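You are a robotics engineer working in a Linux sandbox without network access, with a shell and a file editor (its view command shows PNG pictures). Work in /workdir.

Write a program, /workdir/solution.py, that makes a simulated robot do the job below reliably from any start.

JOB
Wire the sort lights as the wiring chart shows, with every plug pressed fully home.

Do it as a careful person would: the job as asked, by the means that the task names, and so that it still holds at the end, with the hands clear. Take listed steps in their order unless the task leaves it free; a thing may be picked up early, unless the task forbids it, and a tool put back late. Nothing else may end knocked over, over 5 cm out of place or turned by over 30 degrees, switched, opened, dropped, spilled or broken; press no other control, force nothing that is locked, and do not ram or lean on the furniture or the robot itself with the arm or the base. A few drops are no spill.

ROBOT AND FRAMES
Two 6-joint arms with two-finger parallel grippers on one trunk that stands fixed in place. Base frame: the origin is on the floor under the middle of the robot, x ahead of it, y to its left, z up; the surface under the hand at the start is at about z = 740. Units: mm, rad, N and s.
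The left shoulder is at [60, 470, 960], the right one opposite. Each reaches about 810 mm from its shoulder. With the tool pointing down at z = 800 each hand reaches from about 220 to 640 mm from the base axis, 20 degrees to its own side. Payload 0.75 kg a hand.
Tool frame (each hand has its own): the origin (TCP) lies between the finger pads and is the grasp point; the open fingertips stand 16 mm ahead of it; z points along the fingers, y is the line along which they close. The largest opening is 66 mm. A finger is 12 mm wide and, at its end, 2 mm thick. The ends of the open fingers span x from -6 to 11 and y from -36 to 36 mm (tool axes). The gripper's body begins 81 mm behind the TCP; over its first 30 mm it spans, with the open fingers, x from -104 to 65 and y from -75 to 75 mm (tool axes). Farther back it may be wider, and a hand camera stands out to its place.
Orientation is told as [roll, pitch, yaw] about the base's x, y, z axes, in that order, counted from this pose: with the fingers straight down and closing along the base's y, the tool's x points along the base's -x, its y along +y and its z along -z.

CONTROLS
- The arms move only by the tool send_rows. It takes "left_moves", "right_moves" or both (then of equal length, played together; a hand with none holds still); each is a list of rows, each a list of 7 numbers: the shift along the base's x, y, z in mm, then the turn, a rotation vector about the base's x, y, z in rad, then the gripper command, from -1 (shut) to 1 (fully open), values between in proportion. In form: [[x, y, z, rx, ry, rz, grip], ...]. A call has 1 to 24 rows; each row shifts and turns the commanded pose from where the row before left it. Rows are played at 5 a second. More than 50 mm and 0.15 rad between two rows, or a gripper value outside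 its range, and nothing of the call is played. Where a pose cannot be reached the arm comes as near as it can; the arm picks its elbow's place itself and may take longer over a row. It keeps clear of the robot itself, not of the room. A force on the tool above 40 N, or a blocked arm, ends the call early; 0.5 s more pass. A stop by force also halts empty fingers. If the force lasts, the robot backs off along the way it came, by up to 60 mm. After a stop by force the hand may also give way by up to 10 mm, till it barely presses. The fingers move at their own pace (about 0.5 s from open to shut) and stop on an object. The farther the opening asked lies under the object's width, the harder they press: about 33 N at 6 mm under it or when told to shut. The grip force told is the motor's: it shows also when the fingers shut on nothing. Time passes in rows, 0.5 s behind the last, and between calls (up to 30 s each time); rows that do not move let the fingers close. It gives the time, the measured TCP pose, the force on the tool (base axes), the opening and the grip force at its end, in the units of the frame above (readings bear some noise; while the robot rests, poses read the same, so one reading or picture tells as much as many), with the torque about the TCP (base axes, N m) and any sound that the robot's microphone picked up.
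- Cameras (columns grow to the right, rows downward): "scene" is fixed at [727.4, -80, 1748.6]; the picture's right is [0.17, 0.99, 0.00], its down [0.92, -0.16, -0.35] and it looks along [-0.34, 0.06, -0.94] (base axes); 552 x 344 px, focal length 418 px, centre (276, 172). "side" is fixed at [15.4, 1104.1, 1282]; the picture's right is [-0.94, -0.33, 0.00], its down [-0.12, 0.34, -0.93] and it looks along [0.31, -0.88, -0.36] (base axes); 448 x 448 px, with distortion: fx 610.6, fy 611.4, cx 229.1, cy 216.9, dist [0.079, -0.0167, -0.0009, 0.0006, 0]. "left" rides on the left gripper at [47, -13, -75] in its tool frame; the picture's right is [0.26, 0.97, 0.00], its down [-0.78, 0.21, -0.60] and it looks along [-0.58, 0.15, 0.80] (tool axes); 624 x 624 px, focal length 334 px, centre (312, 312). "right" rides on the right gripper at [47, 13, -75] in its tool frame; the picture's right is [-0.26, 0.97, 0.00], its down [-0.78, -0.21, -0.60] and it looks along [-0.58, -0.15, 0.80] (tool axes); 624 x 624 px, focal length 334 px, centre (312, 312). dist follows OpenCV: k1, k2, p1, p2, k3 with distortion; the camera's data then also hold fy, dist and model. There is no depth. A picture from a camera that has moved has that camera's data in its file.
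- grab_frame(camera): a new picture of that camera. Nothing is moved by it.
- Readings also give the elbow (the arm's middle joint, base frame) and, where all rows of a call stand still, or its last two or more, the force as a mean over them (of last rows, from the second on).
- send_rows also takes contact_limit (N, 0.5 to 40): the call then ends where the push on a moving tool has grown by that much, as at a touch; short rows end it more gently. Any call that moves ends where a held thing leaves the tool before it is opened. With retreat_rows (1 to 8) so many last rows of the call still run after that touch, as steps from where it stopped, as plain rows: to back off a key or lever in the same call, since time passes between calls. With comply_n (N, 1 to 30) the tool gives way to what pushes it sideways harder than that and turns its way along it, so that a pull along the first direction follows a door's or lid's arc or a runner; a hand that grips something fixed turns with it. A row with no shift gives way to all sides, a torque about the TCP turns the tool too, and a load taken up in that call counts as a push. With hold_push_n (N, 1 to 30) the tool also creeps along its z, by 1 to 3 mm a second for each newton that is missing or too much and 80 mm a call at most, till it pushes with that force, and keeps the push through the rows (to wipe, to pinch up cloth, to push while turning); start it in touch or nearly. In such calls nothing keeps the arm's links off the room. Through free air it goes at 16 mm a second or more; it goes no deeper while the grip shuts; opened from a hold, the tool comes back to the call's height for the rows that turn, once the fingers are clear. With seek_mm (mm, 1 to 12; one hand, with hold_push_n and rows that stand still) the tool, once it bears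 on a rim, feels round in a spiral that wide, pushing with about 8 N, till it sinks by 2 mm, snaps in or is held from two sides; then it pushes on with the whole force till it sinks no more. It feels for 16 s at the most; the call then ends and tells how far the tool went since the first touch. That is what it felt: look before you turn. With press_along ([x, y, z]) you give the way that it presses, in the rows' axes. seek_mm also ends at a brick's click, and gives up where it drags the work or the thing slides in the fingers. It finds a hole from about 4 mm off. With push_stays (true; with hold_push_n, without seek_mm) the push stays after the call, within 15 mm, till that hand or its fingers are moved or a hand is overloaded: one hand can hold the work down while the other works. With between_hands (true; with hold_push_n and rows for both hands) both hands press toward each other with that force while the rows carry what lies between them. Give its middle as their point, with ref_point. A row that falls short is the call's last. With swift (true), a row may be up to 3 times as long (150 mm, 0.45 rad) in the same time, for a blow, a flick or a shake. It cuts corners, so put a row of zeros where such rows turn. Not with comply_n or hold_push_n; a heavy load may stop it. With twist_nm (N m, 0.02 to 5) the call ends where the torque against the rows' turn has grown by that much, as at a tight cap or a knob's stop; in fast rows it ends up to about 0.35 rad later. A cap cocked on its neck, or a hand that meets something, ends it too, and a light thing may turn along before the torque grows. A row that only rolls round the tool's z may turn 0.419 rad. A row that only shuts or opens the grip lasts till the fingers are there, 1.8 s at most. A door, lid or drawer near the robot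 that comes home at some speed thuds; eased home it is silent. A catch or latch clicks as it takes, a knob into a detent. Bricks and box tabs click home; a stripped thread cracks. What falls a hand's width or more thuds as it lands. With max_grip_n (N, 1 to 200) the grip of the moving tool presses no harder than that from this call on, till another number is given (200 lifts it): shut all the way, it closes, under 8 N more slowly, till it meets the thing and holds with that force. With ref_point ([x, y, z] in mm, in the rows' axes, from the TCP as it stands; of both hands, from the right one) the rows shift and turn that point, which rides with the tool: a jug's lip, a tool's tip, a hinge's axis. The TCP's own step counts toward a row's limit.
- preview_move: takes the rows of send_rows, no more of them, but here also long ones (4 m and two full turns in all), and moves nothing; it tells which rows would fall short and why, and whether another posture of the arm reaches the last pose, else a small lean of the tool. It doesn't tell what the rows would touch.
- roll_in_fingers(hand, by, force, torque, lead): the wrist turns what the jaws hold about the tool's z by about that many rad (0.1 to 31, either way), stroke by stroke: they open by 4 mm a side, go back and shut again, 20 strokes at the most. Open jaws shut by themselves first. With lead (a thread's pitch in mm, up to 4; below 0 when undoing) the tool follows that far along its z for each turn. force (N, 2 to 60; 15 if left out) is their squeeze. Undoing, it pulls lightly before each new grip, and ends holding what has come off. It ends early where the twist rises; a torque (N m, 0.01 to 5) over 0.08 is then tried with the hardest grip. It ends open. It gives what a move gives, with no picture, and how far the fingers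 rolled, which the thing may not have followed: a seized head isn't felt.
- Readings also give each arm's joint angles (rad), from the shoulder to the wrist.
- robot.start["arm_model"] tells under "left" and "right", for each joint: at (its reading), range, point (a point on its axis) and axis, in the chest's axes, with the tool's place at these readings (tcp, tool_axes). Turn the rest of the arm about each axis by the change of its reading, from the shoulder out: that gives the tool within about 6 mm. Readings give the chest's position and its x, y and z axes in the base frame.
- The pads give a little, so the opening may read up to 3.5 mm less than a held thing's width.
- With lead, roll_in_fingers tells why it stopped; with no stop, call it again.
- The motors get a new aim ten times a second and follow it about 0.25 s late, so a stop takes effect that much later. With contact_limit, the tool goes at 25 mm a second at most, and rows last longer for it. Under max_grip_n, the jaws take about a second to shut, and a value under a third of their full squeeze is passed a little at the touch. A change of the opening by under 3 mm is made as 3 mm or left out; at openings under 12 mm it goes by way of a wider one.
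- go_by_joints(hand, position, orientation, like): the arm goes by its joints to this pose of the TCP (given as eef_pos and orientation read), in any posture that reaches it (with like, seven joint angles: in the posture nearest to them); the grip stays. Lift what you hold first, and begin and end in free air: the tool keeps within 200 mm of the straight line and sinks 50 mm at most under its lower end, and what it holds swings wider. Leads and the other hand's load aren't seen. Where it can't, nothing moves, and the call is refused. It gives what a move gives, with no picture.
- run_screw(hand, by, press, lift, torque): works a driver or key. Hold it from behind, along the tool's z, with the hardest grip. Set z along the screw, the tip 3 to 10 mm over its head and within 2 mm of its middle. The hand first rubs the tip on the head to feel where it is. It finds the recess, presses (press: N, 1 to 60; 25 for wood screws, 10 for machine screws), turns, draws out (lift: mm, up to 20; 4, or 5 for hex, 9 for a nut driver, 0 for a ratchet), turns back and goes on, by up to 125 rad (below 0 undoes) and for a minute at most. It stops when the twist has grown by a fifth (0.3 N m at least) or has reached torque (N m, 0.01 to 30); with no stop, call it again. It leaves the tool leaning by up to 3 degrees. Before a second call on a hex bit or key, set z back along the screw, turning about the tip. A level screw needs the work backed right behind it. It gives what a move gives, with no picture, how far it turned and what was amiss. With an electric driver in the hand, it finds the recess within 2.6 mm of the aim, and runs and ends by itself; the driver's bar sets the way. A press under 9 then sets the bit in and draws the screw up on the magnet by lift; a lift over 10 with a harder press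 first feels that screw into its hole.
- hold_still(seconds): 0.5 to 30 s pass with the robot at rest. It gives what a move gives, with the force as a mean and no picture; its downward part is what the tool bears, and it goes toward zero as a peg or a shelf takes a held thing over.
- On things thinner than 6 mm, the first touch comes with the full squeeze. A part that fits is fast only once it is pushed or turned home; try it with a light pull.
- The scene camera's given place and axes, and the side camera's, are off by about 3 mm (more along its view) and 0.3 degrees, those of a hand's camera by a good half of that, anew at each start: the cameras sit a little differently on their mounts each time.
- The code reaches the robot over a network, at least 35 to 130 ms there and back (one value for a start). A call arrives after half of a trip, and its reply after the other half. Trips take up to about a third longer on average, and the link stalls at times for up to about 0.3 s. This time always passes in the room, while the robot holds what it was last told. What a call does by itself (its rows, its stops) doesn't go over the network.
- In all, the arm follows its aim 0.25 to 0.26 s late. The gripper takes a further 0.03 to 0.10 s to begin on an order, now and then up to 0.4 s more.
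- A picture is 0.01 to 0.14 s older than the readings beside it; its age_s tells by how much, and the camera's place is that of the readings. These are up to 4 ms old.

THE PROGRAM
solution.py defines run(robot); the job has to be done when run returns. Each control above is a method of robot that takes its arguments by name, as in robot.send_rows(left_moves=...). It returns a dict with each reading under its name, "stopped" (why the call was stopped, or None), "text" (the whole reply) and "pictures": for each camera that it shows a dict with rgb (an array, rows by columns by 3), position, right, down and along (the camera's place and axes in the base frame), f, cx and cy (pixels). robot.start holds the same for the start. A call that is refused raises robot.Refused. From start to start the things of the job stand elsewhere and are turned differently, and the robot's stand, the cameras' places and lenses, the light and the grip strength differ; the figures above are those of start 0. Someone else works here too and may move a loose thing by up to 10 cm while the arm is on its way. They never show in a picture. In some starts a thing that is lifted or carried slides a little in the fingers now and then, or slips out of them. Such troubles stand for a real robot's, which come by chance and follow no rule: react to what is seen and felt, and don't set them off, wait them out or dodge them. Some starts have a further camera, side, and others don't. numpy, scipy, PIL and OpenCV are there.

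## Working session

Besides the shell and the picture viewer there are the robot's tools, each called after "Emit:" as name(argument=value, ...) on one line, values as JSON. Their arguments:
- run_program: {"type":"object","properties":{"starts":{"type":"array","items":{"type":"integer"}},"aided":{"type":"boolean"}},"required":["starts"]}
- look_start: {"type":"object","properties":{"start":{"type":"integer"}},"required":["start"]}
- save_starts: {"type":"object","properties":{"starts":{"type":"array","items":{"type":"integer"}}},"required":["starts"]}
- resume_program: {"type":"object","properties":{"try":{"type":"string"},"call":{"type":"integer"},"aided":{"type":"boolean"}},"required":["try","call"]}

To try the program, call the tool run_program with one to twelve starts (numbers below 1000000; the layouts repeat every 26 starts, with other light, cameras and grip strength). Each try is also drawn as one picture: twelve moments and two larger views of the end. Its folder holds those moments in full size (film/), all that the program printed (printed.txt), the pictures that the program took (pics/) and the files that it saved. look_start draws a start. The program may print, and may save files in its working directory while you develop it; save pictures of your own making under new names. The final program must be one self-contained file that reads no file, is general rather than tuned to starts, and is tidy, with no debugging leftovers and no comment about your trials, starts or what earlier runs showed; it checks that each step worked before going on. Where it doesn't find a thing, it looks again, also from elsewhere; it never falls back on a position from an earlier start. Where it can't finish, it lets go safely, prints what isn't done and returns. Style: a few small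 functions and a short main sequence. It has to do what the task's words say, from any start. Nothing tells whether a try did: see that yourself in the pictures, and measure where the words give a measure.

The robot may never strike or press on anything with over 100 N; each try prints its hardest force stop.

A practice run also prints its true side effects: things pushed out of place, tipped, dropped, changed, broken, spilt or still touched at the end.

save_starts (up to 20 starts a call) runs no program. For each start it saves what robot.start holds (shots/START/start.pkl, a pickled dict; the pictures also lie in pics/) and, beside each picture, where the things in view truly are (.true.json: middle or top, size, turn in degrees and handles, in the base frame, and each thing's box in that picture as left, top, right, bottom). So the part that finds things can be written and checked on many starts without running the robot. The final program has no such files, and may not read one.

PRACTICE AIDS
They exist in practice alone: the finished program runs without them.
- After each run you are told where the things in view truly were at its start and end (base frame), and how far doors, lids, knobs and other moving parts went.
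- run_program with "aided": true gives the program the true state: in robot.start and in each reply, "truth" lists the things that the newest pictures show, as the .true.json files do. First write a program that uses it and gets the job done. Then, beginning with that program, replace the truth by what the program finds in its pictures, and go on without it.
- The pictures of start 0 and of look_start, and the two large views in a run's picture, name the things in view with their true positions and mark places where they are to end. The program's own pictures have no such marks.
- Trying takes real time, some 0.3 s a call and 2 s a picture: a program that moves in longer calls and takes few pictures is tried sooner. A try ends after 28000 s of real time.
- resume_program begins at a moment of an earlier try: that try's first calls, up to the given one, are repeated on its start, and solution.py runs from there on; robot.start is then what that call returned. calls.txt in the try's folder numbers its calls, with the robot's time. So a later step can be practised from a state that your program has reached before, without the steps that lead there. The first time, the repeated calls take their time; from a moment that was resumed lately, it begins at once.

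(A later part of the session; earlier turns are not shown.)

```bash
cd /workdir; cat dev/w_arm.py
```

```text
"""Wire the sort lights: put the seven leads into the sockets that the chart names, and press every plug home.

The arms are soft and their readings are off, so the program first learns their errors from pictures of the row of
units, and refines them with every later picture. For each socket it then finds a plug by its colour and outline,
takes it by its sides, measures it in the fingers, feels it into the hole and presses on its back till it snaps.
At the end it looks at every plug again. Units are mm, rad and N, unless degrees are named.
"""
import contextlib
import copy
import itertools
from collections import namedtuple
from operator import attrgetter, itemgetter

import cv2
import numpy as np
from scipy.ndimage import map_coordinates
from scipy.spatial.transform import Rotation
from devlog import *  # DEV

X, Y, Z = np.eye(3)
CORNERS = np.array(list(itertools.product((-1, 1), repeat=3)), float)
COST, SCORE = itemgetter(0), attrgetter('score')


class Trouble(Exception):
    """A step did not work, and has to be made anew."""


class Lost(Trouble):
    """A plug is found nowhere on the open bench."""


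class Caught(Exception):
    """A hand cannot be got free without force, so that the job has to be left."""


MISHAPS = Trouble, ValueError, IndexError, cv2.error  # the last three come of a picture that makes no sense


def rot(vector):
    return cv2.Rodrigues(np.asarray(vector, float))[0]


def turn_of(R):
    return Rotation.from_matrix(R).as_rotvec()


def unit(vector):
    return vector / np.linalg.norm(vector)


def ramp(value, low, high):
    """0 at low, 1 at high, and in proportion between them."""
    return np.clip((value - low) / (high - low), 0, 1)


def slopes(function, x, step):
    """A function's value at x, and its Jacobian there."""
    base, steps = function(x), np.broadcast_to(step, len(x))
    return base, np.transpose([(function(x + h * e) - base) / h for e, h in zip(np.eye(len(x)), steps)])


# ---------------------------------------------------------------------------------------------------------------------
# The arms

DOWN = np.diag([-1.0, 1.0, -1.0])
UPPER_ARM, FOREARM, HAND = np.array([59.55, 0.0, 300.0]), 300.0, 199.7
LIMITS = np.array([[-3.05, -1.81, 0.04, -3.05, -1.83, -3.05], [3.05, 1.22, 3.10, 3.05, 2.19, 3.05]])
STIFFNESS = np.array([175, 200, 300, 40, 80, 16.0])  # N m per rad
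LEAD_LOW = np.array([-0.002, -0.044, -0.012, -0.004, -0.002, -0.005])  # aim less angle, while a joint turns back
LEAD_HIGH = np.array([0.002, -0.006, 0.003, 0.003, 0.006, 0.003])  # the same, while it turns on


def tool_axes(yaw=0.0, tilt=0.0, roll=0.0):
    """Fingers down, leant forward by tilt, turned by yaw and rolled about themselves (degrees)."""
    yaw, tilt, roll = np.radians([yaw, tilt, roll])
    return rot(yaw * Z) @ rot(-tilt * Y) @ DOWN @ rot(roll * Z)


def shoulder(sign):
    return np.array([60.0, -470.0 * sign, 960.0])


def parking_place(sign):
    return np.array([360.0, -440.0 * sign, 1010.0])


def forward(sign, q):
    """Tool place, tool axes and Jacobian of an arm; sign is -1 for the left one."""
    R, at, axes, points = np.eye(3), shoulder(sign), [], []
    links = 0 * Z, UPPER_ARM, FOREARM * Z, 0 * Z, 0 * Z, HAND * Z
    for angle, axis, link in zip(q, (sign * Z, Y, Y, sign * Z, Y, sign * Z), links):
        axes.append(R @ axis)
        points.append(at)
        R = R @ rot(axis * angle)
        at = at + R @ link
    return at, R, np.vstack([np.cross(axes, at - np.array(points)).T, np.transpose(axes)])


def inverse(sign, p, R):
    """The two elbow-up postures for a tool pose, or none if it is out of reach."""
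    wrist = p - HAND * R[:, 2] - shoulder(sign)
    upper, reach = np.linalg.norm(UPPER_ARM), np.linalg.norm(wrist)
    bend = (reach ** 2 - upper ** 2 - FOREARM ** 2) / (2 * upper * FOREARM)
    if abs(bend) > 0.985:
        return []
    bend, slant, heading = np.arccos(bend), np.arctan2(UPPER_ARM[0], UPPER_ARM[2]), np.arctan2(wrist[1], wrist[0])
    lift = np.arctan2(np.hypot(wrist[0], wrist[1]), wrist[2])
    lift = lift - np.arctan2(FOREARM * np.sin(bend), upper + FOREARM * np.cos(bend)) - slant
    M = (rot(heading * Z) @ rot((lift + bend + slant) * Y)).T @ R
    return [np.array([sign * heading, lift, bend + slant, sign * np.arctan2(k * M[1, 2], k * M[0, 2]),
                      k * np.arccos(np.clip(M[2, 2], -1, 1)), sign * np.arctan2(k * M[2, 1], -k * M[2, 0])])
            for k in (1, -1)]


class Arm:
    """An arm that is moved in true coordinates; its soft joints are led by what their friction and weight take."""

    def __init__(self, robot, side):
        self.robot, self.side, self.sign = robot, side, -1 if side == 'left' else 1
        self.offsets, self.shift = np.zeros(6), np.zeros(3)
        self.grip, self.aim, self.snapped, self.hindered = 1.0, None, False, False
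        self.take(robot.start)

    def take(self, reply):
        """Note the readings of a reply, and whether a plug was heard to snap in."""
        self.reply = reply
        self.q = np.delete(reply[self.side + '_joint angles'], 2)
        self.opening, self.force = reply[self.side + '_opening'], np.linalg.norm(reply[self.side + '_force'])
        sounds = [line for line in reply.get('text', '').split('\n') if line.startswith('heard')]
        [LOG('HEARD', line) for line in sounds]  # DEV
        self.snapped |= any('snap' in sound or 'click' in sound for sound in sounds)

    def hindrance(self, why):
        """Note that the arm was kept from its aim, and give the trouble to raise."""
        self.aim, self.hindered = None, True
        return Trouble(why)

    def forward(self, q):
        p, R, J = forward(self.sign, q + self.offsets)
        return p + self.shift, R, J

    def pose(self):
        p, R, _ = self.forward(self.q)
        return p + self.reply[self.side + '_eef_pos'] - forward(self.sign, self.q)[0], R

    def distance_to(self, q):
        return np.linalg.norm(self.pose()[0] - self.forward(q)[0])

    def postures(self, p, R):
        found = [q - self.offsets for q in inverse(self.sign, p - self.shift, R)]
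        return [q for q in found if np.all((q > LIMITS[0] + 0.04) & (q < LIMITS[1] - 0.04))]

    def solve(self, p, R, near):
        return min(self.postures(p, R), key=lambda q: np.abs(q - near).sum(), default=None)

    def straight(self, q, p, R, step=25.0):
        """Postures along a straight line from posture q to a pose; None if the wrist would have to flip."""
        a, A, _ = self.forward(q)
        shift, turn, path = p - a, turn_of(R @ A.T), [q]
        count = int(max(np.linalg.norm(shift) / step, np.linalg.norm(turn) / 0.1)) + 1
        for t in np.arange(1, count + 1) / count:
            path.append(self.solve(a + t * shift, rot(t * turn) @ A, path[-1]))
            if path[-1] is None or np.abs(path[-1] - path[-2]).max() > 0.6:
                return None
        return path[1:]

    def swing(self, q, goal, hump=0.0):
        """Postures that turn the wrist's joints evenly while the tool goes straight, or over a hump, to the goal."""
        a, b, path = self.forward(q)[0], self.forward(goal)[0], []
        count = int(max(np.linalg.norm(b - a) / 28, np.abs(goal - q).max() / 0.13)) + 1
        for t in np.arange(1, count + 1) / count:
            between, wanted = q + t * (goal - q), a + t * (b - a) + hump * np.sin(np.pi * t) * Z
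            for _ in range(3):
                p, _, J = self.forward(between)
                between[:3] += np.linalg.solve(J[:3, :3].T @ J[:3, :3] + 3000 * np.eye(3), J[:3, :3].T @ (wanted - p))
                between[2] = max(between[2], 0.5)
            path.append(between)
        return path[:-1] + [goal]

    def jump(self, q):
        """Go to a posture by the joints; False if the robot refuses."""
        aim = q + np.where(q > self.q, LEAD_HIGH, LEAD_LOW)
        p, R, _ = forward(self.sign, aim)
        try:
            self.take(self.robot.go_by_joints(hand=self.side, position=p.tolist(), like=np.insert(aim, 2, 0).tolist(),
                                              orientation=Rotation.from_matrix(R @ DOWN).as_euler('xyz').tolist()))
        except self.robot.Refused:
            LOG('REFUSED', self.side, self.q, q, self.forward(q)[0])  # DEV
            return False
        LOG('jump', self.side, self.forward(q)[0], q, self.q - q, self.reply['time_s'])  # DEV
        if self.reply['stopped']:
            raise self.hindrance(self.reply['stopped'])
        self.aim = aim
        return True

    def send(self, rows, **options):
        moves = {self.side + '_moves': [[*map(float, row), self.grip] for row in rows]}
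        try:
            self.take(self.robot.send_rows(**moves, **options))
        except self.robot.Refused as refusal:
            self.aim = None
            raise Trouble(str(refusal)) from refusal
        if self.reply['stopped']:
            raise self.hindrance(self.reply['stopped'])

    def play(self, aims):
        """Send the rows that lead the joints' aim through these angles."""
        poses, rows = [forward(self.sign, q) for q in [self.aim, *aims]], []
        for (a, A, _), (b, B, _) in zip(poses, poses[1:]):
            row = np.r_[b - a, turn_of(B @ A.T)]
            parts = int(max(np.linalg.norm(row[:3]) / 49, np.linalg.norm(row[3:]) / 0.148)) + 1
            rows += [row / parts] * parts
        for i in range(0, len(rows), 24):
            self.send(rows[i:i + 24])
        self.aim = aims[-1]

    def guess_aim(self):
        if self.aim is None:
            self.aim = self.q + (LEAD_LOW + LEAD_HIGH) / 2

    def follow(self, path):
        """Go through these postures by rows; the aim is forgotten if the arm ends far from the last."""
        self.guess_aim()
        aims, lead = [], np.clip(self.aim - self.q, LEAD_LOW, LEAD_HIGH)
        for a, b in zip([self.q, *path], path):
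            lead = np.where(b - a > 2e-4, LEAD_HIGH, np.where(b - a < -2e-4, LEAD_LOW, lead))
            aims.append(b + lead)
        self.play(aims)
        if self.distance_to(path[-1]) > 11:
            self.aim = None
        LOG('follow', self.side, len(path), self.forward(path[-1])[0], path[-1], self.q - path[-1], self.reply['time_s'])  # DEV

    def travel(self, path):
        """Go along a path in free air; by the joints, piece by piece, where the wrist is nearly straight."""
        bends = np.array([self.q, *path])[:, 4]
        if self.aim is not None and (bends.min() > 0.25 or bends.max() < -0.25):
            self.follow(path)
        else:
            for piece in np.array_split(np.array(path), len(path) // 7 + 1):
                if not self.jump(piece[-1]):
                    self.follow(piece)
        if self.aim is None or np.abs(self.q - path[-1]).max() > 0.25:
            self.jump(path[-1])
        if self.distance_to(path[-1]) > 30:
            raise self.hindrance('the arm has not arrived')

    def line(self, p, R, step=20.0):
        """Go straight to a pose, in rows of about this length."""
        path = self.straight(self.q, p, R, step)
        if path is None:
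            raise Trouble('the hand has no straight way')
        if self.aim is not None or not self.jump(path[-1]):
            self.follow(path)
        if self.aim is None:
            raise self.hindrance('the arm has not arrived')

    def back_off(self, back, up):
        """Draw the hand upward and, as far as its reach allows, back along its fingers, whatever it was last told."""
        p, R = self.pose()
        shifts = [up * Z - share * back * R[:, 2] for share in (1, 0.6, 0.3, 0)]
        shift = next((shift for shift in shifts if any(q[2] > 0.5 for q in self.postures(p + shift, R))), shifts[-1])
        self.aim = None
        self.send([np.r_[shift, 0 * Z] / 3] * 3)

    def creep(self, p, R):
        """Go slowly toward a pose, but not against a resistance; tells whether the way was free."""
        a, A = self.pose()
        self.aim = None
        try:
            self.send([np.r_[p - a, turn_of(R @ A.T)] / 24] * 24, contact_limit=22)
        except Trouble:
            LOG('  creep stopped', p, self.pose()[0], self.reply[self.side + '_force'], self.reply['stopped'])  # DEV
            return False
        LOG('  creep', p, self.pose()[0], self.reply[self.side + '_force'], self.reply['time_s'])  # DEV
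        return True

    def set_opening(self, opening):
        self.grip = float(np.clip(opening / 33 - 1, -1, 1))
        self.send([np.zeros(6)])

    def nudge(self, point, goal, R):
        """One small correction that brings a point (in tool axes) to the goal; it stirs only joints that need it."""
        a, A = self.pose()
        J, weight = self.forward(self.q)[2], np.array([1, 1, 0.5, 60, 60, 60])
        J[:3] += np.cross(J[3:].T, A @ point).T
        J, error = J * weight[:, None], np.r_[goal - a - A @ point, turn_of(R @ A.T)] * weight
        need, lead = np.linalg.solve(J.T @ J + 300 * np.eye(6), J.T @ error), self.aim - self.q
        lead = np.where(need > 0, np.clip(lead, LEAD_HIGH - 0.002, LEAD_HIGH + 0.012),
                        np.clip(lead, LEAD_LOW - 0.012, LEAD_LOW + 0.002))
        stirred = np.abs(need) > [0.0007, 0.002, 0.002, 0.003, 0.002, 0.004]
        self.play([np.where(stirred, self.q + need + lead, self.aim + 0.5 * need)])

    def settle(self, point, goal, R, within, tries=8):
        """Correct till a point (in tool axes) is this near to the goal, seen from above."""
        for _ in range(tries):
            a, A = self.pose()
            error = a + A @ point - goal
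            LOG('  settle', error)  # DEV
            if np.linalg.norm(error[:2]) < within and error[2] < 1.5:
                return
            self.nudge(point, goal + np.clip(error[2], -2, 0) * Z, R)

    def push(self, point, force, aside=0 * X):
        """Bear down, or pull up, with this force at a point (in tool axes), and lean aside with that one."""
        self.guess_aim()
        _, R, J = self.forward(self.q)
        way, load = np.linalg.lstsq(J, np.r_[-Z, 0 * Z], rcond=1e-4)[0] * np.sign(force), aside - force * Z
        lead = (LEAD_LOW + LEAD_HIGH) / 2 + (LEAD_HIGH - LEAD_LOW) / 2 * np.tanh(way / 5e-4)
        aim = self.q + lead + J.T @ np.r_[load, np.cross(R @ point, load)] / 1000 / STIFFNESS
        self.play([(self.aim + aim) / 2, aim])
```

```bash
cd /workdir; cat dev/w_job.py | sed -n 1,480p
```

```text
from w_cell import *

# ---------------------------------------------------------------------------------------------------------------------
# Finding the plug that is to be seated next

# Where a lead's loose plug is looked for: distance before the row, aside from the seated one, and least merit.
SEARCH = ((100, 0, 1.5), (110, 120, 1.5), (110, -120, 1.5), (210, 0, 0.5), (70, 50, 0.5), (70, -50, 0.5),
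          (130, 190, 0), (130, -190, 0))


def measured(cell, seen):
    """The full pose of a spotted plug, from a closer look if need be; None if it is no plug."""
    plug = fit_lying([seen.view], seen)
    if plug.score < 0.6 or np.linalg.norm(plug.middle() - plug.view.place) > 330:
        again = [each for each in cell.look_for_plugs(patch(seen.middle(), 40, 40), 210)
                 if each.kind == seen.kind and same_place(each, seen, 20)]
        plug = max((fit_lying([each.view], each) for each in again), key=SCORE, default=None)
    if plug is None or plug.score < 0.45:
        cell.loose = apart_from(cell.loose, [seen], 8)
        return None
    return plug


def fellows(cell, plug):
    """The other loose plugs of the same kind."""
    return [other for other in apart_from(cell.loose, [plug]) if other.kind == plug.kind]


def cord_end(cell, plug):
    """Where a plug's cord is seen to lead: 1 onto the units, -1 to another loose plug, 0 out of sight."""
    path = trace_cord(plug.view, plug)
    for other in fellows(cell, plug):
        near = np.linalg.norm(plug.view.on_plane(path, BENCH + 7) - other.middle(), axis=1) < 8
        if near.argmax() > max(25, len(path) - 9):
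            return -1
    return int(plug.view.on_plane(path, TOP)[:, 0].max() > cell.survey.state[0] + FRONT + 4)


def partner_of(cell, plug):
    """The loose plug that lies abreast of this one, and so most likely belongs to its lead; or None."""
    def mismatch(other):
        along, aside, _ = (other.middle() - plug.middle()) @ plug.level_axes()
        return abs(along) + 0.2 * abs(aside) + 100 * np.linalg.norm(other.axes[:2, 0] - plug.axes[:2, 0])

    return min((other for other in fellows(cell, plug) if mismatch(other) < 70), key=mismatch, default=None)


def find_lead(cell, kind, names):
    """The plugs of the loose lead of this kind that lies nearest to these sockets."""
    def remoteness(plug):
        doubtful = plug.view is not None and plug.score < 1.05  # cords that lie side by side may look like a plug
        return abs(plug.middle()[1] - y) + 500 * doubtful

    def known():
        return sorted((plug for plug in cell.loose if plug.kind == kind), key=remoteness)

    y = np.mean([cell.socket(name)[1] for name in names])
    half_done = sum(KINDS[name] == kind for name in cell.seated) % 2
    for attempt in range(7):
        if not known() or attempt == 3:
            cell.sweep()
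            continue
        nearest = known()[0]
        middle = (nearest.middle() + (partner_of(cell, nearest) or nearest).middle()) / 2
        points = np.vstack([patch(middle - 40 * X, 70, 70), patch(nearest.middle(), 25, 25)])
        found = cell.look_for_plugs(points, 230 + 25 * (attempt % 4))
        cell.loose = [plug for plug in cell.loose if not (half_done and plug in found and cord_end(cell, plug) > 0)]
        left = known()
        if left and left[0] in found:
            plugs = [measured(cell, plug) for plug in left if plug in found and same_place(plug, left[0], 75)]
            if any(plugs):
                return [plug for plug in plugs if plug]
    raise Lost(f'no {kind} lead is found')


def in_disorder(cell):
    """Whether more link plugs have come or gone than the lead in work accounts for."""
    now, before = ([plug for plug in plugs if plug.kind == 'link'] for plugs in (cell.loose, cell.untouched))
    return len(apart_from(now, before) + apart_from(before, now)) > 2


def find_free_end(cell, kind, name):
    """The loose plug of the lead that sits in this socket; among leads that have moved, only a plain case counts."""
    def merit(plug):
        if kind != 'link':
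            return 2 + plug.score
        expected = same_place(plug, cell.expected, 30) and plug.axes[:, 0] @ cell.expected.axes[:, 0] > 0.7
        unmoved, paired = any(same_place(plug, old, 8) for old in cell.untouched), partner_of(cell, plug) is not None
        return 2 * cord_end(cell, plug) - plug.axes[0, 0] + 2 * expected - 4 * unmoved - paired

    likely, y = cell.expected.middle() + 15 * X, cell.socket(name)[1]
    elsewhere = [(cell.bench(before, y + aside), least) for before, aside, least in SEARCH]
    for middle, least in ((likely, 1.5), *elsewhere, (likely, -0.9)):
        found = [plug for plug in cell.look_for_plugs(patch(middle, 90, 100), 270, 0.2 * X - Z)
                 if plug.kind == kind and np.linalg.norm(plug.middle() - cell.socket(name)) < 340]
        least = 2.4 if in_disorder(cell) else least
        LOG('  merits', *[(round(merit(plug), 1), cord_end(cell, plug)) for plug in found], 'least', least)  # DEV
        for seen in sorted((plug for plug in found if merit(plug) > least), key=merit, reverse=True):
            plug = measured(cell, seen)
            if plug:
                cell.expected = plug
                return [plug]
    raise Lost(f'the other end of the lead in {name} is not found')


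# ---------------------------------------------------------------------------------------------------------------------
# Planning a grasp, and the way from it to a socket

GRIP_BACK, GRIP_AHEAD = 20.0, 8.5  # the grip lies so far behind the body's front face, and so far ahead of the TCP
HOVER = 24.0  # height of the tip over a socket while the plug is measured
CORD_ASIDE = 60.0  # the cord of a plug that is held upright hangs so far to its side
UPRIGHT = np.c_[-Z, -Y, -X]  # the axes of a seated plug
TURNS = {'link': (0, 180), 'scanner': (0, 180), 'power': (0, -30, 30, -60, 60)}  # degrees at which a plug goes in
Grasp = namedtuple('Grasp', 'cost plug arm lean cant pose posture')


def held_pose(kind, lean, by_faces=False):
    """A plug in the fingers, leaning from their line toward the camera (degrees), held by its sides or its faces."""
    along = rot(np.radians(lean) * Y) @ Z
    wide = np.cross(along, -Y) if by_faces else -Y
    return Plug(kind, GRIP_AHEAD * Z + GRIP_BACK * along, np.c_[along, wide, np.cross(along, wide)])


def edgewise(held):
    """Whether the fingers hold a plug by its broad faces."""
    return abs(held.axes[1, 1]) < 0.7


def crooked(arm, held):
    """Whether the fingers have caught a plug by its corners."""
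    return arm.opening > BODY[held.kind][1] - 0.2


def holds(arm):
    """Whether the shut fingers still have their plug."""
    return arm.opening > 9


def tool_for(held, place, axes):
    """The tool pose that puts a held plug at this place, with these axes."""
    R = axes @ held.axes.T
    return place - R @ held.place, R


def drawn_back(pose, back, up=0):
    """A tool pose moved back along the fingers, and up."""
    p, R = pose
    return p - back * R[:, 2] + up * Z, R


def grasp_pose(plug, lean, skew, cant=0):
    """The tool pose for taking a lying plug, turned from its line by skew and from level by cant (degrees)."""
    along = rot(np.radians(skew) * Z) @ plug.axes[:, 0]
    across = rot(np.radians(cant) * along) @ unit(np.cross(Z, along))
    place = plug.at(-GRIP_BACK * X) + GRIP_BACK * along
    return tool_for(held_pose(plug.kind, lean), place, np.c_[along, across, np.cross(along, across)])


def roll_of(plug):
    """How far a lying plug is rolled about its line (degrees); a twisted cord may keep it from lying flat."""
    return np.degrees(np.arctan2(plug.axes[2, 1], plug.axes[2, 2]))


def cornerwise(plug, cant):
    """How likely fingers that are canted by so many degrees are to catch a plug by its corners."""
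    return ramp(abs((roll_of(plug) - cant + 45) % 90 - 45), 9, 17)


def seated_pose(cell, name, turn):
    """Place and axes of a plug that is home in this socket, turned by so many degrees."""
    return cell.socket(name), rot((cell.survey.state[3] + np.radians(turn)) * Z) @ UPRIGHT


def free_room(cell, places):
    """How far these places are from the other loose plugs and from the cords behind them."""
    clutter = np.array([other.at(-back * X) for other in cell.untouched for back in range(0, 181, 30)] + [9999 * X])
    return min(np.linalg.norm((clutter - place)[:, :2], axis=1).min() for place in places)


def dragged(cell, landing, name, share):
    """The place on the bench that lies this share of the way from a landing place to a socket."""
    return landing + share * (cell.socket(name) - landing) * (X + Y)


def landing_place(cell, first, second):
    """A free place for the lead's other plug to come down, and to be dragged a little toward the first socket."""
    def merit(landing):
        places = [dragged(cell, landing, first, share) for share in (0, 0.25, 0.45)]
        y = places[1][1]
        astray, inward = abs(y - a - np.clip(b - a, -100, 100) / 2), max(0, 110 - y * np.sign(b))
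        return min(free_room(cell, places), 75) - 0.25 * astray - 0.5 * inward

    a, b = cell.socket(first)[1], cell.socket(second)[1]
    return max((cell.bench(235, y) for y in cell.before_row(a + np.arange(-150, 151, 10))), key=merit)


def lifting(arm, held, pose, whole):
    """The poses that raise a plug from the bench, or its whole lead."""
    p, R = pose
    ways = (-10 * R[:, 2], 0), (30 * unit(shoulder(arm.sign) - p), 1)
    poses = [[(p + 60 * Z + way * (X + Y), rot(yaw * Z) @ R, cost + 4 * abs(yaw))
              for way, cost in ways for yaw in (0, -0.3, 0.3)]]
    if whole:
        poses.append([(np.r_[(p - back * R @ held.axes[:, 0])[:2], 1000], rot(angle * R[:, 1]) @ R,
                       abs(back - 40) / 40 + abs(angle - 0.25)) for back in (0, 40, 90) for angle in (-0.3, 0.25, 0.6)])
    return poses


def trailing(arm, start, end):
    """The poses that let a hanging plug down from above a place, and trail its cord toward the end pose."""
    p, R = end
    stages = (start + 290 * Z, 1), (start + 240 * Z, 1), ((start + p) / 2 * (X + Y) + 10 * X + 940 * Z, 2)
    return [[(place - 50 * pitch * X, rot(yaw * Z) @ rot(pitch * Y) @ R, weight * (pitch + abs(yaw)))
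             for pitch in (0, 0.35, 0.7) for yaw in (0, 0.5 * arm.sign)] for place, weight in stages]


def entries(cell, arm, held, names):
    """Cost, socket and turn of the ways in which this hand can push its plug home."""
    for name, turn in itertools.product(names, TURNS[held.kind]):
        home = tool_for(held, *seated_pose(cell, name, turn))
        strains = [strain(q) for q in arm.postures(*home) if roomy(q)]
        if strains and cell.clearance(*home) > (3.5 if edgewise(held) else 2):
            outer = abs(cell.socket(name)[1]) > min(abs(cell.socket(other)[1]) for other in names)
            yield 1.5 * min(strains) + 2 * (1 - unit(home[1][:2, 2])[0]) + 1.5 * outer, name, turn


def plan_carry(cell, arm, held, pose, names, start=None):
    """Postures, socket, turn and landing place of the best way from the pose of a grasp to above a socket; or None."""
    def way(between):
        poses = lifting(arm, held, pose, whole) + between + [[(*hover, 0)]]
        return route(arm, [[(*pose, 0)]] + poses) if start is None else route(arm, poses, start)

    def way_with_cord_at(side):
        cost, keys = way(trailing(arm, landing - side * arm.sign * CORD_ASIDE * Y, hover))
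        roll = (keys[3] - keys[2])[[3, 5]].sum() if keys else 0  # the cord falls to the side to which the hand rolls
        return cost + 9 * (roll * side < 0), keys

    whole = len(names) == 2
    for _, name, turn in sorted(entries(cell, arm, held, names)):
        hover = drawn_back(tool_for(held, *seated_pose(cell, name, turn)), 0, HOVER + SHELL[held.kind][0])
        landing = landing_place(cell, name, *set(names) - {name}) if whole else None
        _, keys = min(map(way_with_cord_at, (1, -1)), key=COST) if whole else way([])
        if keys:
            return keys, name, turn, landing
    return None


def crowding(plug):
    """How much of other leads lies where the fingers have to go."""
    clutter = np.maximum.reduce([lead_mask(plug.view, kind) for kind in BODY])
    beside = [(a - GRIP_BACK, k * (BODY[plug.kind][1] / 2 + b), -4)
              for a in range(-9, 10, 3) for b in (6, 8, 10, 12) for k in (1, -1)]
    return float(sample(clutter, plug.view.project(plug.at(np.array(beside)))).mean())


def grasps(cell, plug, arm, cant=0):
    """Every way for this arm to take a plug; ways that have failed cost more."""
    crowd, earlier = 12 * crowding(plug), [old for old in cell.tried if same_place(old.plug, plug, 12)]
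    for lean, skew in itertools.product(range(44, 125, 4), (0, -12, 12)):
        pose = grasp_pose(plug, lean, skew, cant)
        near = drawn_back(pose, 32, 6)
        room = min(cell.clearance(*drawn_back(pose, 0, abs(cant) / 5)), cell.clearance(*near))
        failed = sum(2 + 2 * (old.arm is arm and abs(lean - old.lean) < 7) for old in earlier)
        cost = crowd + failed + abs(skew) / 3 + abs(cant) / 15 + ((lean - 56) / 10) ** 2 + 3 * ramp(room, 15, 3)
        for q in arm.postures(*pose) if room > 3 else []:
            if roomy(q) and arm.straight(q, *near):
                yield Grasp(cost + strain(q), plug, arm, lean, cant, pose, q)


def plan_grasp(cell, plugs, names):
    """The grasp that leads best to one of the sockets or, failing that, lets the plug be laid elsewhere."""
    options = []
    for plug, arm in itertools.product(plugs, cell.arms):
        for grasp in grasps(cell, plug, arm):
            held = held_pose(plug.kind, grasp.lean)
            options.append((grasp.cost + 12, grasp, None))
            options += [(grasp.cost + cost, grasp, held) for cost, *_ in sorted(entries(cell, arm, held, names))[:1]]
    for _, grasp, held in sorted(options, key=COST):
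        if held is None or plan_carry(cell, grasp.arm, held, grasp.pose, names):
            return grasp
    raise Trouble('no hand can take the plug')


# ---------------------------------------------------------------------------------------------------------------------
# Taking a plug up, and laying it down

def found_again(view, plug):
    """The plug as a near view shows it, which may be some way from where it was expected."""
    found, span = fit_lying([plug.view, view], plug), np.arange(-60, 60, 1.5)
    if found.score < 0.62:
        spotted = spot_plugs(view, plug.kind, plug.middle()[0] + span, plug.middle()[1] + span)
        found = max([found] + [fit_lying([view], seen) for seen in spotted if same_place(seen, plug, 22)], key=SCORE)
    KEEP('near', view, plug=found, before=plug)  # DEV
    LOG('near', found.score, found.middle(), describe(found), 'was', plug.middle(), describe(plug))  # DEV
    if found.score < 0.45 or not same_place(found, plug, 22) or unit(found.axes[:2, 0]) @ unit(plug.axes[:2, 0]) < 0.93:
        raise Trouble('the plug is not where it was seen')
    return found


def hemmed_in(cell, plug):
    """Whether a plug lies among the cords that hang from the units."""
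    beside = np.array([(a, BODY[plug.kind][1] / 2 + b, 0) for a in range(-17, 8, 2) for b in (4, 6, 8, 10)])
    sides = plug.middle() + np.array([beside, beside * [1, -1, 1]]) @ plug.level_axes().T
    cords = sample(lead_mask(plug.view, 'link'), plug.view.project(sides)).mean(1).max()
    return cell.survey.state[0] - plug.middle()[0] < 80 and cords > 0.15


def come_near(cell, grasp, names):
    """Look at the plug from just above it, and amend the grasp by what that shows."""
    def cost(other):
        by_faces = plug.kind != 'power' and abs(np.sin(np.radians(roll_of(plug) - other.cant))) > 0.75
        useless = not any(entries(cell, arm, held_pose(plug.kind, other.lean, by_faces), names))
        return other.cost + abs(other.lean - grasp.lean) / 5 + 5 * useless + 10 * cornerwise(plug, other.cant)

    arm, opening = grasp.arm, BODY[grasp.plug.kind][1] + 18
    near = arm.solve(*drawn_back(grasp.pose, 32, 6), grasp.posture)
    high = arm.solve(*drawn_back(grasp.pose, 50, 45), grasp.posture)
    cell.go(arm, near if high is None or np.abs(high - near).max() > 1 else high)
    arm.grip = opening / 33 - 1
    arm.travel(arm.swing(arm.q, near))
    if abs(arm.opening - opening) > 4:
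        arm.set_opening(opening)
    plug = found_again(cell.picture(arm), grasp.plug)
    if len(names) == 1 and hemmed_in(cell, plug) and apart_from([plug], [old.plug for old in cell.tried[-6:]], 25):
        raise Lost('the plug lies among the cords of other leads')
    cants = [cant for cant in range(-42, 43, 7) if cant == 0 or cornerwise(plug, cant) < cornerwise(plug, 0)]
    options = [other for cant in cants for other in grasps(cell, plug, arm, cant)
               if arm.straight(arm.q, *drawn_back(other.pose, 22))]
    if not options:
        raise Trouble('the hand cannot take the plug as it lies')
    return min(options, key=cost)


def descend(arm, p, R):
    """Bring the open fingers down round a lying plug; one that lands on something else is spread to wipe it aside."""
    floor = BENCH - 16 * R[2, 2] + 6 * abs(R[2, 0]) + (arm.opening / 2 + 2) * abs(R[2, 1])
    p = np.r_[p[:2], max(p[2], floor)]
    arm.line(p - 22 * R[:, 2], R, 8)
    arm.line(p - 12 * R[:, 2], R, 6)
    arm.settle(0 * Z, p - 9 * R[:, 2], R, 1.3, 3)
    try:
        arm.line(p - (1.5 if p[2] < floor + 1.5 else 0) * Z, R, 4)
    except Trouble as trouble:
        arm.set_opening(min(arm.opening + 30, 66))
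        LOG('SPREAD', arm.opening, arm.pose()[0] - p, arm.reply[arm.side + '_force'])  # DEV
        raise Trouble('the fingers do not come down beside the plug') from trouble


def pick(cell, grasp, names):
    """Take a plug, and tell how it sits in the fingers."""
    arm, (_, width, thickness) = grasp.arm, BODY[grasp.plug.kind]
    try:
        grasp = come_near(cell, grasp, names)
    finally:
        cell.tried.append(grasp)
    LOG('CANT', grasp.cant, roll_of(grasp.plug), grasp.lean)  # DEV
    if abs(grasp.cant) > 10:
        arm.set_opening(width + 13)
    descend(arm, *grasp.pose)
    p, R = arm.pose()
    arm.set_opening(0)
    taken = grasp.plug.carried(-R.T @ p, R.T)
    lean = np.degrees(np.arctan2(taken.axes[0, 0], taken.axes[2, 0]))
    LOG('picked', arm.opening, arm.reply[arm.side + '_grip_force'], taken.place, grasp.lean, np.degrees(np.arcsin(taken.axes[1, 0])), lean)  # DEV
    if not thickness - 3.5 < arm.opening < np.hypot(width, thickness) + 2:
        raise Trouble('the fingers do not hold the plug')
    held = held_pose(taken.kind, lean, width > thickness and arm.opening < (width + thickness) / 2 - 1.3)
    held.place = taken.place * [1, 0, 1]
    return held


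def resting_places(cell, kind, names, anchor, y, far):
    """Cost and pose of the places near y where a plug could lie flat for a hand that reaches one of the sockets."""
    def takes(arm, pose):
        return any(roomy(q) and strain(q) < 2.5 for q in arm.postures(*pose)) and cell.clearance(*pose) > 8

    grips = [(arm, lean) for arm in cell.arms for lean in (48, 56, 64, 72)
             if any(entries(cell, arm, held_pose(kind, lean), names))]
    if anchor:
        spots = itertools.product((205, 175, 145), cell.before_row(y + np.arange(-180, 181, 30)), (180, 145, 215))
    else:
        spots = itertools.product((150, 120, 90), cell.before_row(y + np.arange(-480, 481, 20)), (0, -25, 25))
    for before, across, heading in spots:
        plug = cell.lying(kind, before, across, heading)
        if not anchor or np.linalg.norm(plug.place - cell.socket(anchor)) < 250:
            doubt = np.mean([not any(takes(arm, grasp_pose(plug, lean, skew)) for arm, lean in grips)
                             for skew in (-40, -18, 0, 18, 40)])
            crowd = ramp(free_room(cell, [plug.place, plug.at(-40 * X)]), 55, 15)
            astray = abs(across - y) / 70 + abs(before - (205 if far else 145)) / 30 + 2 * abs(plug.axes[1, 0])
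            failed = sum(same_place(old.plug, plug, 30) for old in cell.tried[-6:])
            yield 12 * doubt + 5 * crowd + astray + failed + np.random.rand(), plug


def resting_poses(cell, held, plug):
    """Tool poses that set a held plug down there, and their costs; one held edgewise is tipped either way by turns."""
    slants = [(pitch, 0, pitch / 20) for pitch in (0, 15, 30)]
    if edgewise(held):
        slants = [(pitch, 90 + way * tip, cost + 5 * ((way > 0) == cell.turnovers % 2))
                  for pitch, tip, cost in ((35, 65, 0), (25, 57, 0), (12, 50, 8), (12, 42, 16)) for way in (-1, 1)]
    for pitch, roll, cost in slants:
        tipped = Plug(held.kind, plug.place, plug.axes @ rot(np.radians(pitch) * Y) @ rot(np.radians(roll) * X))
        p, R = tool_for(held, plug.place + (BENCH + 4 - tipped.lowest()) * Z, tipped.axes)
        if cell.clearance(p, R) > 2:
            yield p, R, cost


def stretching(cell, anchor, plug, p, R):
    """The poses that draw a seated lead nearly straight before its plug is laid, so that the cord's bend lies flat."""
    out = (plug.place - cell.socket(anchor)) * (X + Y)
    reaches = 295, 270, 245, np.linalg.norm(out)
    return [[(p + 50 * Z + unit(out) * reach - out, R, (295 - reach) / 20) for reach in reaches]]


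def plan_rest(cell, arm, held, names, anchor, origin):
    """Pose of the plug, postures and last tool pose of the best way to lay it down; else of the way back to origin."""
    awry = anchor and (edgewise(held) or crooked(arm, held))
    y, options = np.mean([cell.socket(name)[1] for name in (*names, anchor) if name]), []
    if not anchor:
        y = np.clip(y, origin[0][1] - 80, origin[0][1] + 80)
    for cost, plug in sorted(resting_places(cell, held.kind, names, anchor, y, awry), key=COST):
        if options and cost > min(map(COST, options)):
            break
        for p, R, more in resting_poses(cell, held, plug):
            poses = lifting(arm, held, arm.pose(), False) + (stretching(cell, anchor, plug, p, R) if awry else [])
            way, keys = route(arm, poses + [[(p + 45 * Z, R, 0)], [(p, R, 0)]], arm.q)
            if keys:
                options.append((cost + more + 0.5 * way, plug, keys[1:-1], (p, R)))
    if options:
        return min(options, key=COST)[1:]
    _, keys = route(arm, [[(*drawn_back(origin, 0, 30), 0)]], arm.q)
    return held.carried(*origin), keys[1:], drawn_back(origin, 0, 3)


def lay_down(cell, arm, held, names, anchor, origin):
    """Put the plug flat on the bench where a hand can take it to its socket; if hindered, at least off the units."""
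    plug, keys, pose = plan_rest(cell, arm, held, names, anchor, origin)
    LOG('LAY DOWN', plug.middle(), describe(plug), describe(held.carried(*pose)))  # DEV
    cell.loose, cell.expected, cell.turnovers = cell.loose + [plug], plug, cell.turnovers + edgewise(held)
    try:
        for q in keys:
            arm.travel(cell.way(arm, q, 15))
        arm.line(*pose, 10)
    except Trouble:
        p, R = arm.pose()
        arm.creep(np.minimum(p, cell.bench(110, p[1]) + 50 * Z), R)
    arm.set_opening(BODY[held.kind][1] + 14)
    arm.back_off(40, 30)
    arm.set_opening(66)


# ---------------------------------------------------------------------------------------------------------------------
# Seating a plug

FINGER_CORNER = np.array([10.0, 0.0, 16.0])  # in tool axes; it presses on a plug's back
HOME_GAP = 0.45  # the most that may be seen between a plug's body and its unit
PROBES = (  # where the tip is set down, ahead of and aside from the socket as seen, after each new picture
    ((0, 0), (-2, 0), (2, 0)), ((-1, 1.6), (1, -1.6), (-4, 0), (4, 0)), ((-1, -1.6), (1, 1.6), (0, 0), (-6, 0), (6, 0)))


def held_in_view(arm, view, held):
    """Measure the plug in the fingers, where it may have slid or turned."""
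    def fit(spread, aheads, pitches):
        starts = [np.array([ahead, 0, 0, 0, pitch, 0])[order] for ahead in aheads for pitch in pitches]
        return fit_near(view, held.carried(p, R), np.array(spread)[order], starts)

    (p, R), order = arm.pose(), [0, 2, 1, 3, 5, 4] if edgewise(held) else [0, 1, 2, 3, 4, 5]
    found = fit([3, 1.5, 3, 0.02, 0.08, 0.02], [0], [-0.08, 0, 0.08])
    if found.score < 0.38:
        slid = fit([8, 1.5, 5, 0.03, 0.4, 0.03], [-7, 0, 7], [-0.35, 0, 0.35])
        found = slid if slid.score > found.score + 0.09 else found
    expected = held.carried(p, R)  # DEV
    KEEP('held', view, plug=found, before=expected)  # DEV
    LOG('held', found.score, (found.place - expected.place) @ expected.axes, np.degrees(turn_of(expected.axes.T @ found.axes)))  # DEV
    return found.carried(-R.T @ p, R.T)


def socket_in_view(cell, view, name, turn=0):
    """Place of the socket and axes for its plug, as this picture shows them."""
    place, axes = seated_pose(cell, name, turn)
    if view.change is None:
```

```bash
cd /workdir; cat dev/w_job.py | sed -n 480,880p
```

```text
    if view.change is None:
        return place, axes
    seen_from, back = view.place + view.change[:3], rot(-view.change[3:])
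    LOG('socket', name, view.place + back @ (place - seen_from) - place, np.degrees(view.change[3:]))  # DEV
    return view.place + back @ (place - seen_from), back @ axes


def depth_in(arm, held, socket):
    """How far the held plug's tip has sunk under the socket's mouth."""
    return socket[2] - held.carried(*arm.pose()).tip()[2]


def probe(arm, held, socket, goal, R):
    """Set the tip down at the goal and press; tells whether the plug has gone in."""
    tip, length = held.tip(), SHELL[held.kind][0]
    arm.line(goal + 10 * Z - R @ tip, R, 6)
    arm.line(goal + 4 * Z - R @ tip, R, 3)
    arm.settle(tip, goal + 2 * Z, R, 0.7)
    arm.nudge(tip, goal - 2 * Z, R)
    for force, least in ((6, -3), (11, 0.14 * length), (14, 0.25 * length), (17, 0.35 * length), (19, 0)):
        arm.push(tip, force)
        p, A = arm.pose()  # DEV
        depth = depth_in(arm, held, socket)
        LOG('  probe', goal - socket, force, p + A @ tip - socket, np.degrees(turn_of(A @ R.T)), arm.reply[arm.side + '_force'], arm.snapped)  # DEV
        if arm.snapped or depth > 0.7 * length:
            break
        if depth < least:
            arm.push(tip, 0)
            return False
    return True


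def insert(cell, arm, held, name, turn):
    """From above the socket: line the plug up and feel it into the hole."""
    CHECK(cell, 'hover', arm=arm, held=held, name=name, turn=turn)  # DEV
    arm.snapped, cell.in_doubt = False, name
    for offsets in PROBES:
        view = cell.picture(arm)
        held = held_in_view(arm, view, held)
        socket, axes = socket_in_view(cell, view, name, turn)
        home, R = tool_for(held, socket, axes)
        if held.score < 0.2 or cell.clearance(home, R) < 0:
            raise Trouble('the plug sits badly in the fingers')
        ahead = unit(R[:, 2] * (X + Y))
        try:
            for forth, aside in offsets:
                if probe(arm, held, socket, socket + forth * ahead + aside * np.cross(Z, ahead), R):
                    return
            arm.line(home + (HOVER + SHELL[held.kind][0]) * Z, R, 8)
        except Trouble:
            if not holds(arm) or depth_in(arm, held, socket) < 2:
                raise
            return  # the plug sticks in the hole
    raise Trouble(f'the plug does not find the socket {name}')


def let_go(arm, kind):
    """Ease off, open the fingers a little and draw them back."""
    if arm.aim is not None:
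        arm.push(0 * Z, 0)
    arm.set_opening(BODY[kind][1] + 13)
    arm.back_off(50, 14)


def standing(cell, view, name):
    """The plug that stands in a socket and how high it is above home; None if there is none."""
    kind, (socket, axes) = KINDS[name], socket_in_view(cell, view, name)
    plug = fit_near(view, Plug(kind, socket + 2 * Z, axes), np.array([6, 0.8, 0.6, 0.05, 0.05, 0.03]),
                    [(sink, 0, 0, 0, 0, 0) for sink in (2, -2, -6)])
    filled = sample(lead_mask(view, kind), view.project(plug.middle() + CORNERS * [4, 3, 9])).mean()
    KEEP('stand', view, plug=plug)  # DEV
    LOG('standing', name, plug.score, filled, plug.place - socket, np.degrees(turn_of(axes.T @ plug.axes)))  # DEV
    plug.place[2] = max(plug.place[2], socket[2])
    return (plug, plug.place[2] - socket[2]) if filled + plug.score > 0.85 else (None, np.inf)


def press_back(arm, plug, gap, R):
    """Push on a standing plug's back with a fingertip on either side of its cord, and rock it till it snaps."""
    def height():
        p, A = arm.pose()
        return (p + A @ FINGER_CORNER - back)[2] + gap

    def press(force, aside=0 * X):
        if height() < -5:
            raise Trouble('the fingers have slid off the plug')
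        arm.push(FINGER_CORNER, force, aside)

    back = plug.at(-BODY[plug.kind][0] * X)
    arm.line(back + 7 * Z - R @ (FINGER_CORNER + 25 * Z), R, 12)
    arm.line(back + 7 * Z - R @ FINGER_CORNER, R, 8)
    arm.settle(FINGER_CORNER, back + 3 * Z, R, 0.9)
    arm.set_opening(8)
    arm.nudge(FINGER_CORNER, back - Z, R)
    for force in (7, 13, 18, 22, 24, 26, 28, 30, 31):
        before = height()
        press(force)
        LOG('  back', force, arm.pose()[0] + arm.pose()[1] @ FINGER_CORNER - back, arm.reply[arm.side + '_force'], arm.opening, arm.snapped)  # DEV
        if (arm.snapped and force > 22 or arm.force > 32) and before - height() < 0.4:
            break
    for size, way in itertools.product((6, 10), (Y, -Y, X, -X)):
        snapped = arm.snapped
        press(force - 2 * (arm.force > 32), size * way * (not snapped))
        LOG('  rock', size * way, arm.pose()[0] + arm.pose()[1] @ FINGER_CORNER - back, arm.reply[arm.side + '_force'], arm.opening, arm.snapped)  # DEV
        if snapped:
            return


def still_standing(cell, view, name):
    """The plug in a socket and its gap; a socket that looks empty from farther away too is noted as such."""
    cell.home.discard(name)
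    plug, gap = standing(cell, view, name)
    if plug:
        return plug, gap
    if standing(cell, cell.picture(come_before(cell, name, 100)[0]), name)[0]:
        raise Trouble(f'the plug in {name} is hidden from near by')
    del cell.seated[name]
    raise Trouble(f'the plug has not stayed in {name}')


def press_home(cell, arm, name):
    """With the open hand just before a socket: press its plug till it has been heard to snap and is seen to be home."""
    (plug, gap), R = still_standing(cell, cell.picture(arm), name), arm.pose()[1]
    for presses in range(1, 5):
        CHECK(cell, 'back', arm=arm, plug=plug, name=name)  # DEV
        try:
            press_back(arm, plug, gap, R)
        except Trouble as trouble:
            print(f'pressing in {name}: {trouble}')
            LOG('TROUBLE in press', trouble)  # DEV
        cell.seated[name] = arm.snapped
        let_go(arm, plug.kind)
        plug, gap = still_standing(cell, cell.picture(arm), name)
        if arm.snapped and gap < HOME_GAP + 0.7 * presses:
            cell.home.add(name)
            return


def draw_free(cell, arm):
    """Raise a lead gently till it hangs clear of all others; tells whether it has come free."""
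    p, R = arm.pose()
    for pitch, yaw in itertools.product((0, -0.5, -1, 0.5), (0, 0.6, -0.6)):
        top = cell.bench(200, p[1]) + 470 * Z, rot(yaw * arm.sign * Z) @ rot(pitch * Y) @ R
        path = arm.straight(arm.q, *top)
        if path and all(map(roomy, path)):
            LOG('DRAW', pitch, yaw)  # DEV
            return arm.creep(*top)
    LOG('DRAW impossible', p, arm.q)  # DEV
    return False


def seat(cell, arm, held, names, anchor):
    """Bring the held plug to one of these sockets and press it home, or at least lay it where that can be done.

    anchor is the socket in which the lead's other plug sits, if any.
    """
    origin = arm.pose()
    try:
        plan = None if crooked(arm, held) else plan_carry(cell, arm, held, origin, names, arm.q)
        if plan is None:
            raise Trouble('this hand cannot bring the plug to its socket as it holds it')
        keys, name, turn, landing = plan
        LOG('CARRY', name, turn, landing, 'Q' if edgewise(held) else '')  # DEV
        if not anchor:
            cell.expected = cell.lying(held.kind, 165, dragged(cell, landing, name, 0.25)[1], 180)
        for q in keys[1:]:
            aloft = not anchor and q is keys[3] and draw_free(cell, arm)
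            aloft and KEEP('dbg', View(arm.robot.grab_frame(camera='scene')['pictures']['scene']))  # DEV
            arm.travel(cell.way(arm, q, 15, 120 if aloft else 30 if anchor and q is keys[-1] else 0))
        insert(cell, arm, held, name, turn)
    except Trouble:
        LOG('TROUBLE holding', __import__('sys').exc_info()[1], arm.opening)  # DEV
        if holds(arm):
            lay_down(cell, arm, held, names, anchor, origin)
        elif not anchor:
            cell.loose = [plug for plug in cell.loose if plug.kind != held.kind]
        raise
    cell.seated[name], cell.in_doubt = arm.snapped, None
    let_go(arm, held.kind)
    press_home(cell, arm, name)
    LOG('SEATED', name, arm.reply['time_s'], *['PROUD'] * (name not in cell.home))  # DEV


def come_before(cell, name, distance):
    """Bring an open hand so far before a seated plug; gives the arm and the turn with which it would hold the plug."""
    held, opening = held_pose(KINDS[name], 56), BODY[KINDS[name]][1] + 13
    options = [(cost, turn, arm) for arm in cell.arms for cost, _, turn in entries(cell, arm, held, [name])]
    _, turn, arm = min(options, key=COST, default=(0, 0, cell.arms[int(cell.socket(name)[1] < 0)]))
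    postures = arm.postures(*drawn_back(tool_for(held, *seated_pose(cell, name, turn)), distance, 14))
    if not postures:
        raise Trouble(f'no hand reaches {name}')
    cell.go(arm, min(postures, key=lambda q: strain(q) + 0.2 * np.abs(q - arm.q).sum()))
    if abs(arm.opening - opening) > 5:
        arm.set_opening(opening)
    return arm, turn


def pull_out(cell, arm, held, name, p, R):
    """Take the plug in a socket with the tool in this pose, and pull till it is out."""
    arm.line(p - 16 * R[:, 2], R, 8)
    arm.settle(0 * Z, p - 12 * R[:, 2], R, 1.0, 4)
    arm.line(p, R, 4)
    arm.set_opening(0)
    if not holds(arm):
        del cell.seated[name]
        raise Trouble(f'no plug stands in {name}')
    for force, way in zip(range(6, 39, 2), itertools.cycle((Y, X, -Y, -X))):
        with contextlib.suppress(Trouble):  # the call may be stopped as the plug gives
            arm.push(held.tip(), -force, 3 * way * (force > 20))
        LOG('  pull', force, arm.pose()[0] - p, arm.reply[arm.side + '_force'], arm.opening)  # DEV
        if not holds(arm) or arm.opening > np.hypot(*BODY[held.kind][1:]):
            raise Trouble('the fingers do not hold the plug')
        if arm.pose()[0][2] > p[2] + SHELL[held.kind][0]:
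            del cell.seated[name]
            return
    raise Trouble('the plug does not come out')


# ---------------------------------------------------------------------------------------------------------------------
# The job

CHART = [  # the wiring chart: the kind of each lead, and its two sockets
    ('link', 'B OUT', 'C IN'), ('link', 'C OUT', 'D IN'), ('link', 'D OUT', 'BUZZER IN'), ('link', 'A OUT', 'B IN'),
    ('link', 'CONTROLLER OUT', 'A IN'), ('scanner', 'SCANNER DATA', 'CONTROLLER DATA'),
    ('power', 'POWER DC', 'CONTROLLER DC')]
KINDS = {name: kind for kind, *names in CHART for name in names}


def progress(cell, names):
    """Those of a lead's sockets that are still empty, and the one that is not."""
    waiting = [name for name in names if name not in cell.seated]
    return waiting, next((name for name in names if name in cell.seated), None)


def plug_in(cell, kind, names, anchor):
    """Find a plug for one of these sockets, take it and seat it."""
    grasp = plan_grasp(cell, find_free_end(cell, kind, anchor) if anchor else find_lead(cell, kind, names), names)
    plug = grasp.plug
    LOG('PLAN', names, grasp.arm.side, grasp.lean, plug.middle(), describe(plug), plug.score, crowding(plug), grasp.posture, grasp.cost)  # DEV
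    cell.untouched = apart_from(cell.loose, [plug] if anchor else [plug, partner_of(cell, plug) or plug])
    held = pick(cell, grasp, names)
    cell.loose = list(cell.untouched)
    seat(cell, grasp.arm, held, names, anchor)


def plug_anew(cell, name):
    """Pull a seated plug out and seat it again; that also lays its lead's other plug afresh, if this is loose."""
    LOG('ANEW', name)  # DEV
    arm, turn = come_before(cell, name, 50)
    view, held = cell.picture(arm), held_pose(KINDS[name], 56)
    still_standing(cell, view, name)
    pull_out(cell, arm, held, name, *tool_for(held, *socket_in_view(cell, view, name, turn)))
    cell.untouched = list(cell.loose)
    seat(cell, arm, held, *progress(cell, next(names for _, *names in CHART if name in names)))


def press_again(cell, name, gap):
    """Go back to a plug that was seen with this gap and press it home; if it will not go, plug it in anew."""
    LOG('AGAIN', name)  # DEV
    arm, _ = come_before(cell, name, 50)
    arm.snapped = cell.seated[name] and min(gap, standing(cell, cell.picture(arm), name)[1]) < 2.5
    press_home(cell, arm, name)
    if name not in cell.home:
        plug_anew(cell, name)


def work_free(cell, arm):
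    """Lift a hand gently. While a cord holds it back: give the cord slack, turn the hand another way, and try again."""
    p, R = arm.pose()
    loops = [np.mean([cell.socket(name)[1] for name in names]) for _, *names in CHART if not progress(cell, names)[0]]
    toward = np.clip(min((y - p[1] for y in loops), key=abs, default=0), -100, 100)
    slack, heading = cell.bench(75, p[1] + toward) + 85 * Z, np.degrees(np.arctan2(-R[0, 1], R[1, 1]))
    for yaw, tilt in ((0, 0), (70, 0), (0, 30), (-70, 0), (0, -30), (90, 30), (0, 0), (-90, 30), (0, 0)):
        p, R = arm.pose()
        if arm.creep(p + (parking_place(arm.sign) - p) * [0.3, 0.3, 1], R):
            arm.hindered = False
            return
        KEEP('dbg', cell.picture(arm))  # DEV
        arm.creep((arm.pose()[0] + slack) / 2, R)
        arm.creep(slack, tool_axes(heading + yaw, tilt))
    raise Caught(f'something holds the {arm.side} hand fast')


def recover(cell, task, trouble):
    """Say what went wrong, open the hand that was at work and lift it clear."""
    print(f'{task}: {trouble}')
    LOG('TROUBLE', trouble)  # DEV
    for arm in cell.busy:
        try:
            arm.set_opening(max(arm.opening, 32))
            if arm.pose()[0][2] < 900:
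                arm.back_off(35, 40)
        except Trouble as further:
            print(f'lifting the {arm.side} hand: {further}')
        if arm.hindered:
            LOG('WORK FREE', arm.side)  # DEV
            work_free(cell, arm)


def take_stock(cell):
    """Look whether a socket that was worked at in vain holds a plug all the same, and press that home."""
    name, cell.in_doubt = cell.in_doubt, None
    try:
        plug, gap = standing(cell, cell.picture(come_before(cell, name, 100)[0]), name)
        LOG('STOCK', name, gap)  # DEV
        if plug:
            cell.seated[name] = False
            press_again(cell, name, gap)
    except MISHAPS as trouble:
        recover(cell, name, trouble)


def survey_bench(cell):
    """Learn the errors of the arms, and where the leads lie."""
    for step in (cell.calibrate, cell.sweep):
        for _ in range(3):
            try:
                step()
                break
            except MISHAPS as trouble:
                recover(cell, 'looking over the bench', trouble)


def connect(cell, kind, names):
    """Put the two plugs of one lead into these sockets."""
    failures = 0
    for _ in range(24):
        if cell.in_doubt:
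            take_stock(cell)
        waiting, anchor = progress(cell, names)
        if not waiting:
            return
        CHECK(cell, 'step')  # DEV
        try:
            if anchor and failures >= 7:
                failures = 0
                plug_anew(cell, anchor)
            else:
                plug_in(cell, kind, waiting, anchor)
            failures = 0
        except MISHAPS as trouble:
            failures += 7 if isinstance(trouble, Lost) else 1
            recover(cell, ' - '.join(names), trouble)
            if isinstance(trouble, Lost) and not anchor:
                return


def check_row(cell):
    """Look along the seated plugs, and see to those that are not home."""
    view, faced = None, np.inf
    for name in sorted(cell.seated, key=SOCKETS.get):
        box = cell.socket(name) + 15 * Z + CORNERS * [7, 9, 15]
        try:
            if abs(SOCKETS[name] - faced) > 60 or sample(view.free, view.project(box)).min() < 1:
                view, faced = cell.picture(come_before(cell, name, 100)[0]), SOCKETS[name]
            _, gap = standing(cell, view, name)
            if gap > HOME_GAP or name not in cell.home:
                press_again(cell, name, gap)
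        except MISHAPS as trouble:
            recover(cell, name, trouble)


def wire(cell):
    """Connect all leads, and go over them again while a plug is not home."""
    for _ in range(3):
        for kind, *names in CHART:
            connect(cell, kind, names)
        CHECK(cell, 'final')  # DEV
        check_row(cell)
        if len(cell.home) == len(SOCKETS):
            return


def finish(cell):
    """Take both hands clear, and say what is not done."""
    for arm in cell.arms:
        try:
            if arm.hindered:
                work_free(cell, arm)
            cell.park(arm)
        except (Trouble, Caught) as trouble:
            print(f'parking the {arm.side} arm: {trouble}')
    missing = ', '.join(name for name in SOCKETS if name not in cell.home)
    print(f'Not done: no plug is home in {missing}.' if missing else 'All leads are wired and their plugs are home.')


def run(robot):
    cell = Cell(robot)
    try:
        survey_bench(cell)
        wire(cell)
    except Caught as trouble:
        print(f'The job is left: {trouble}.')
    finish(cell)
```

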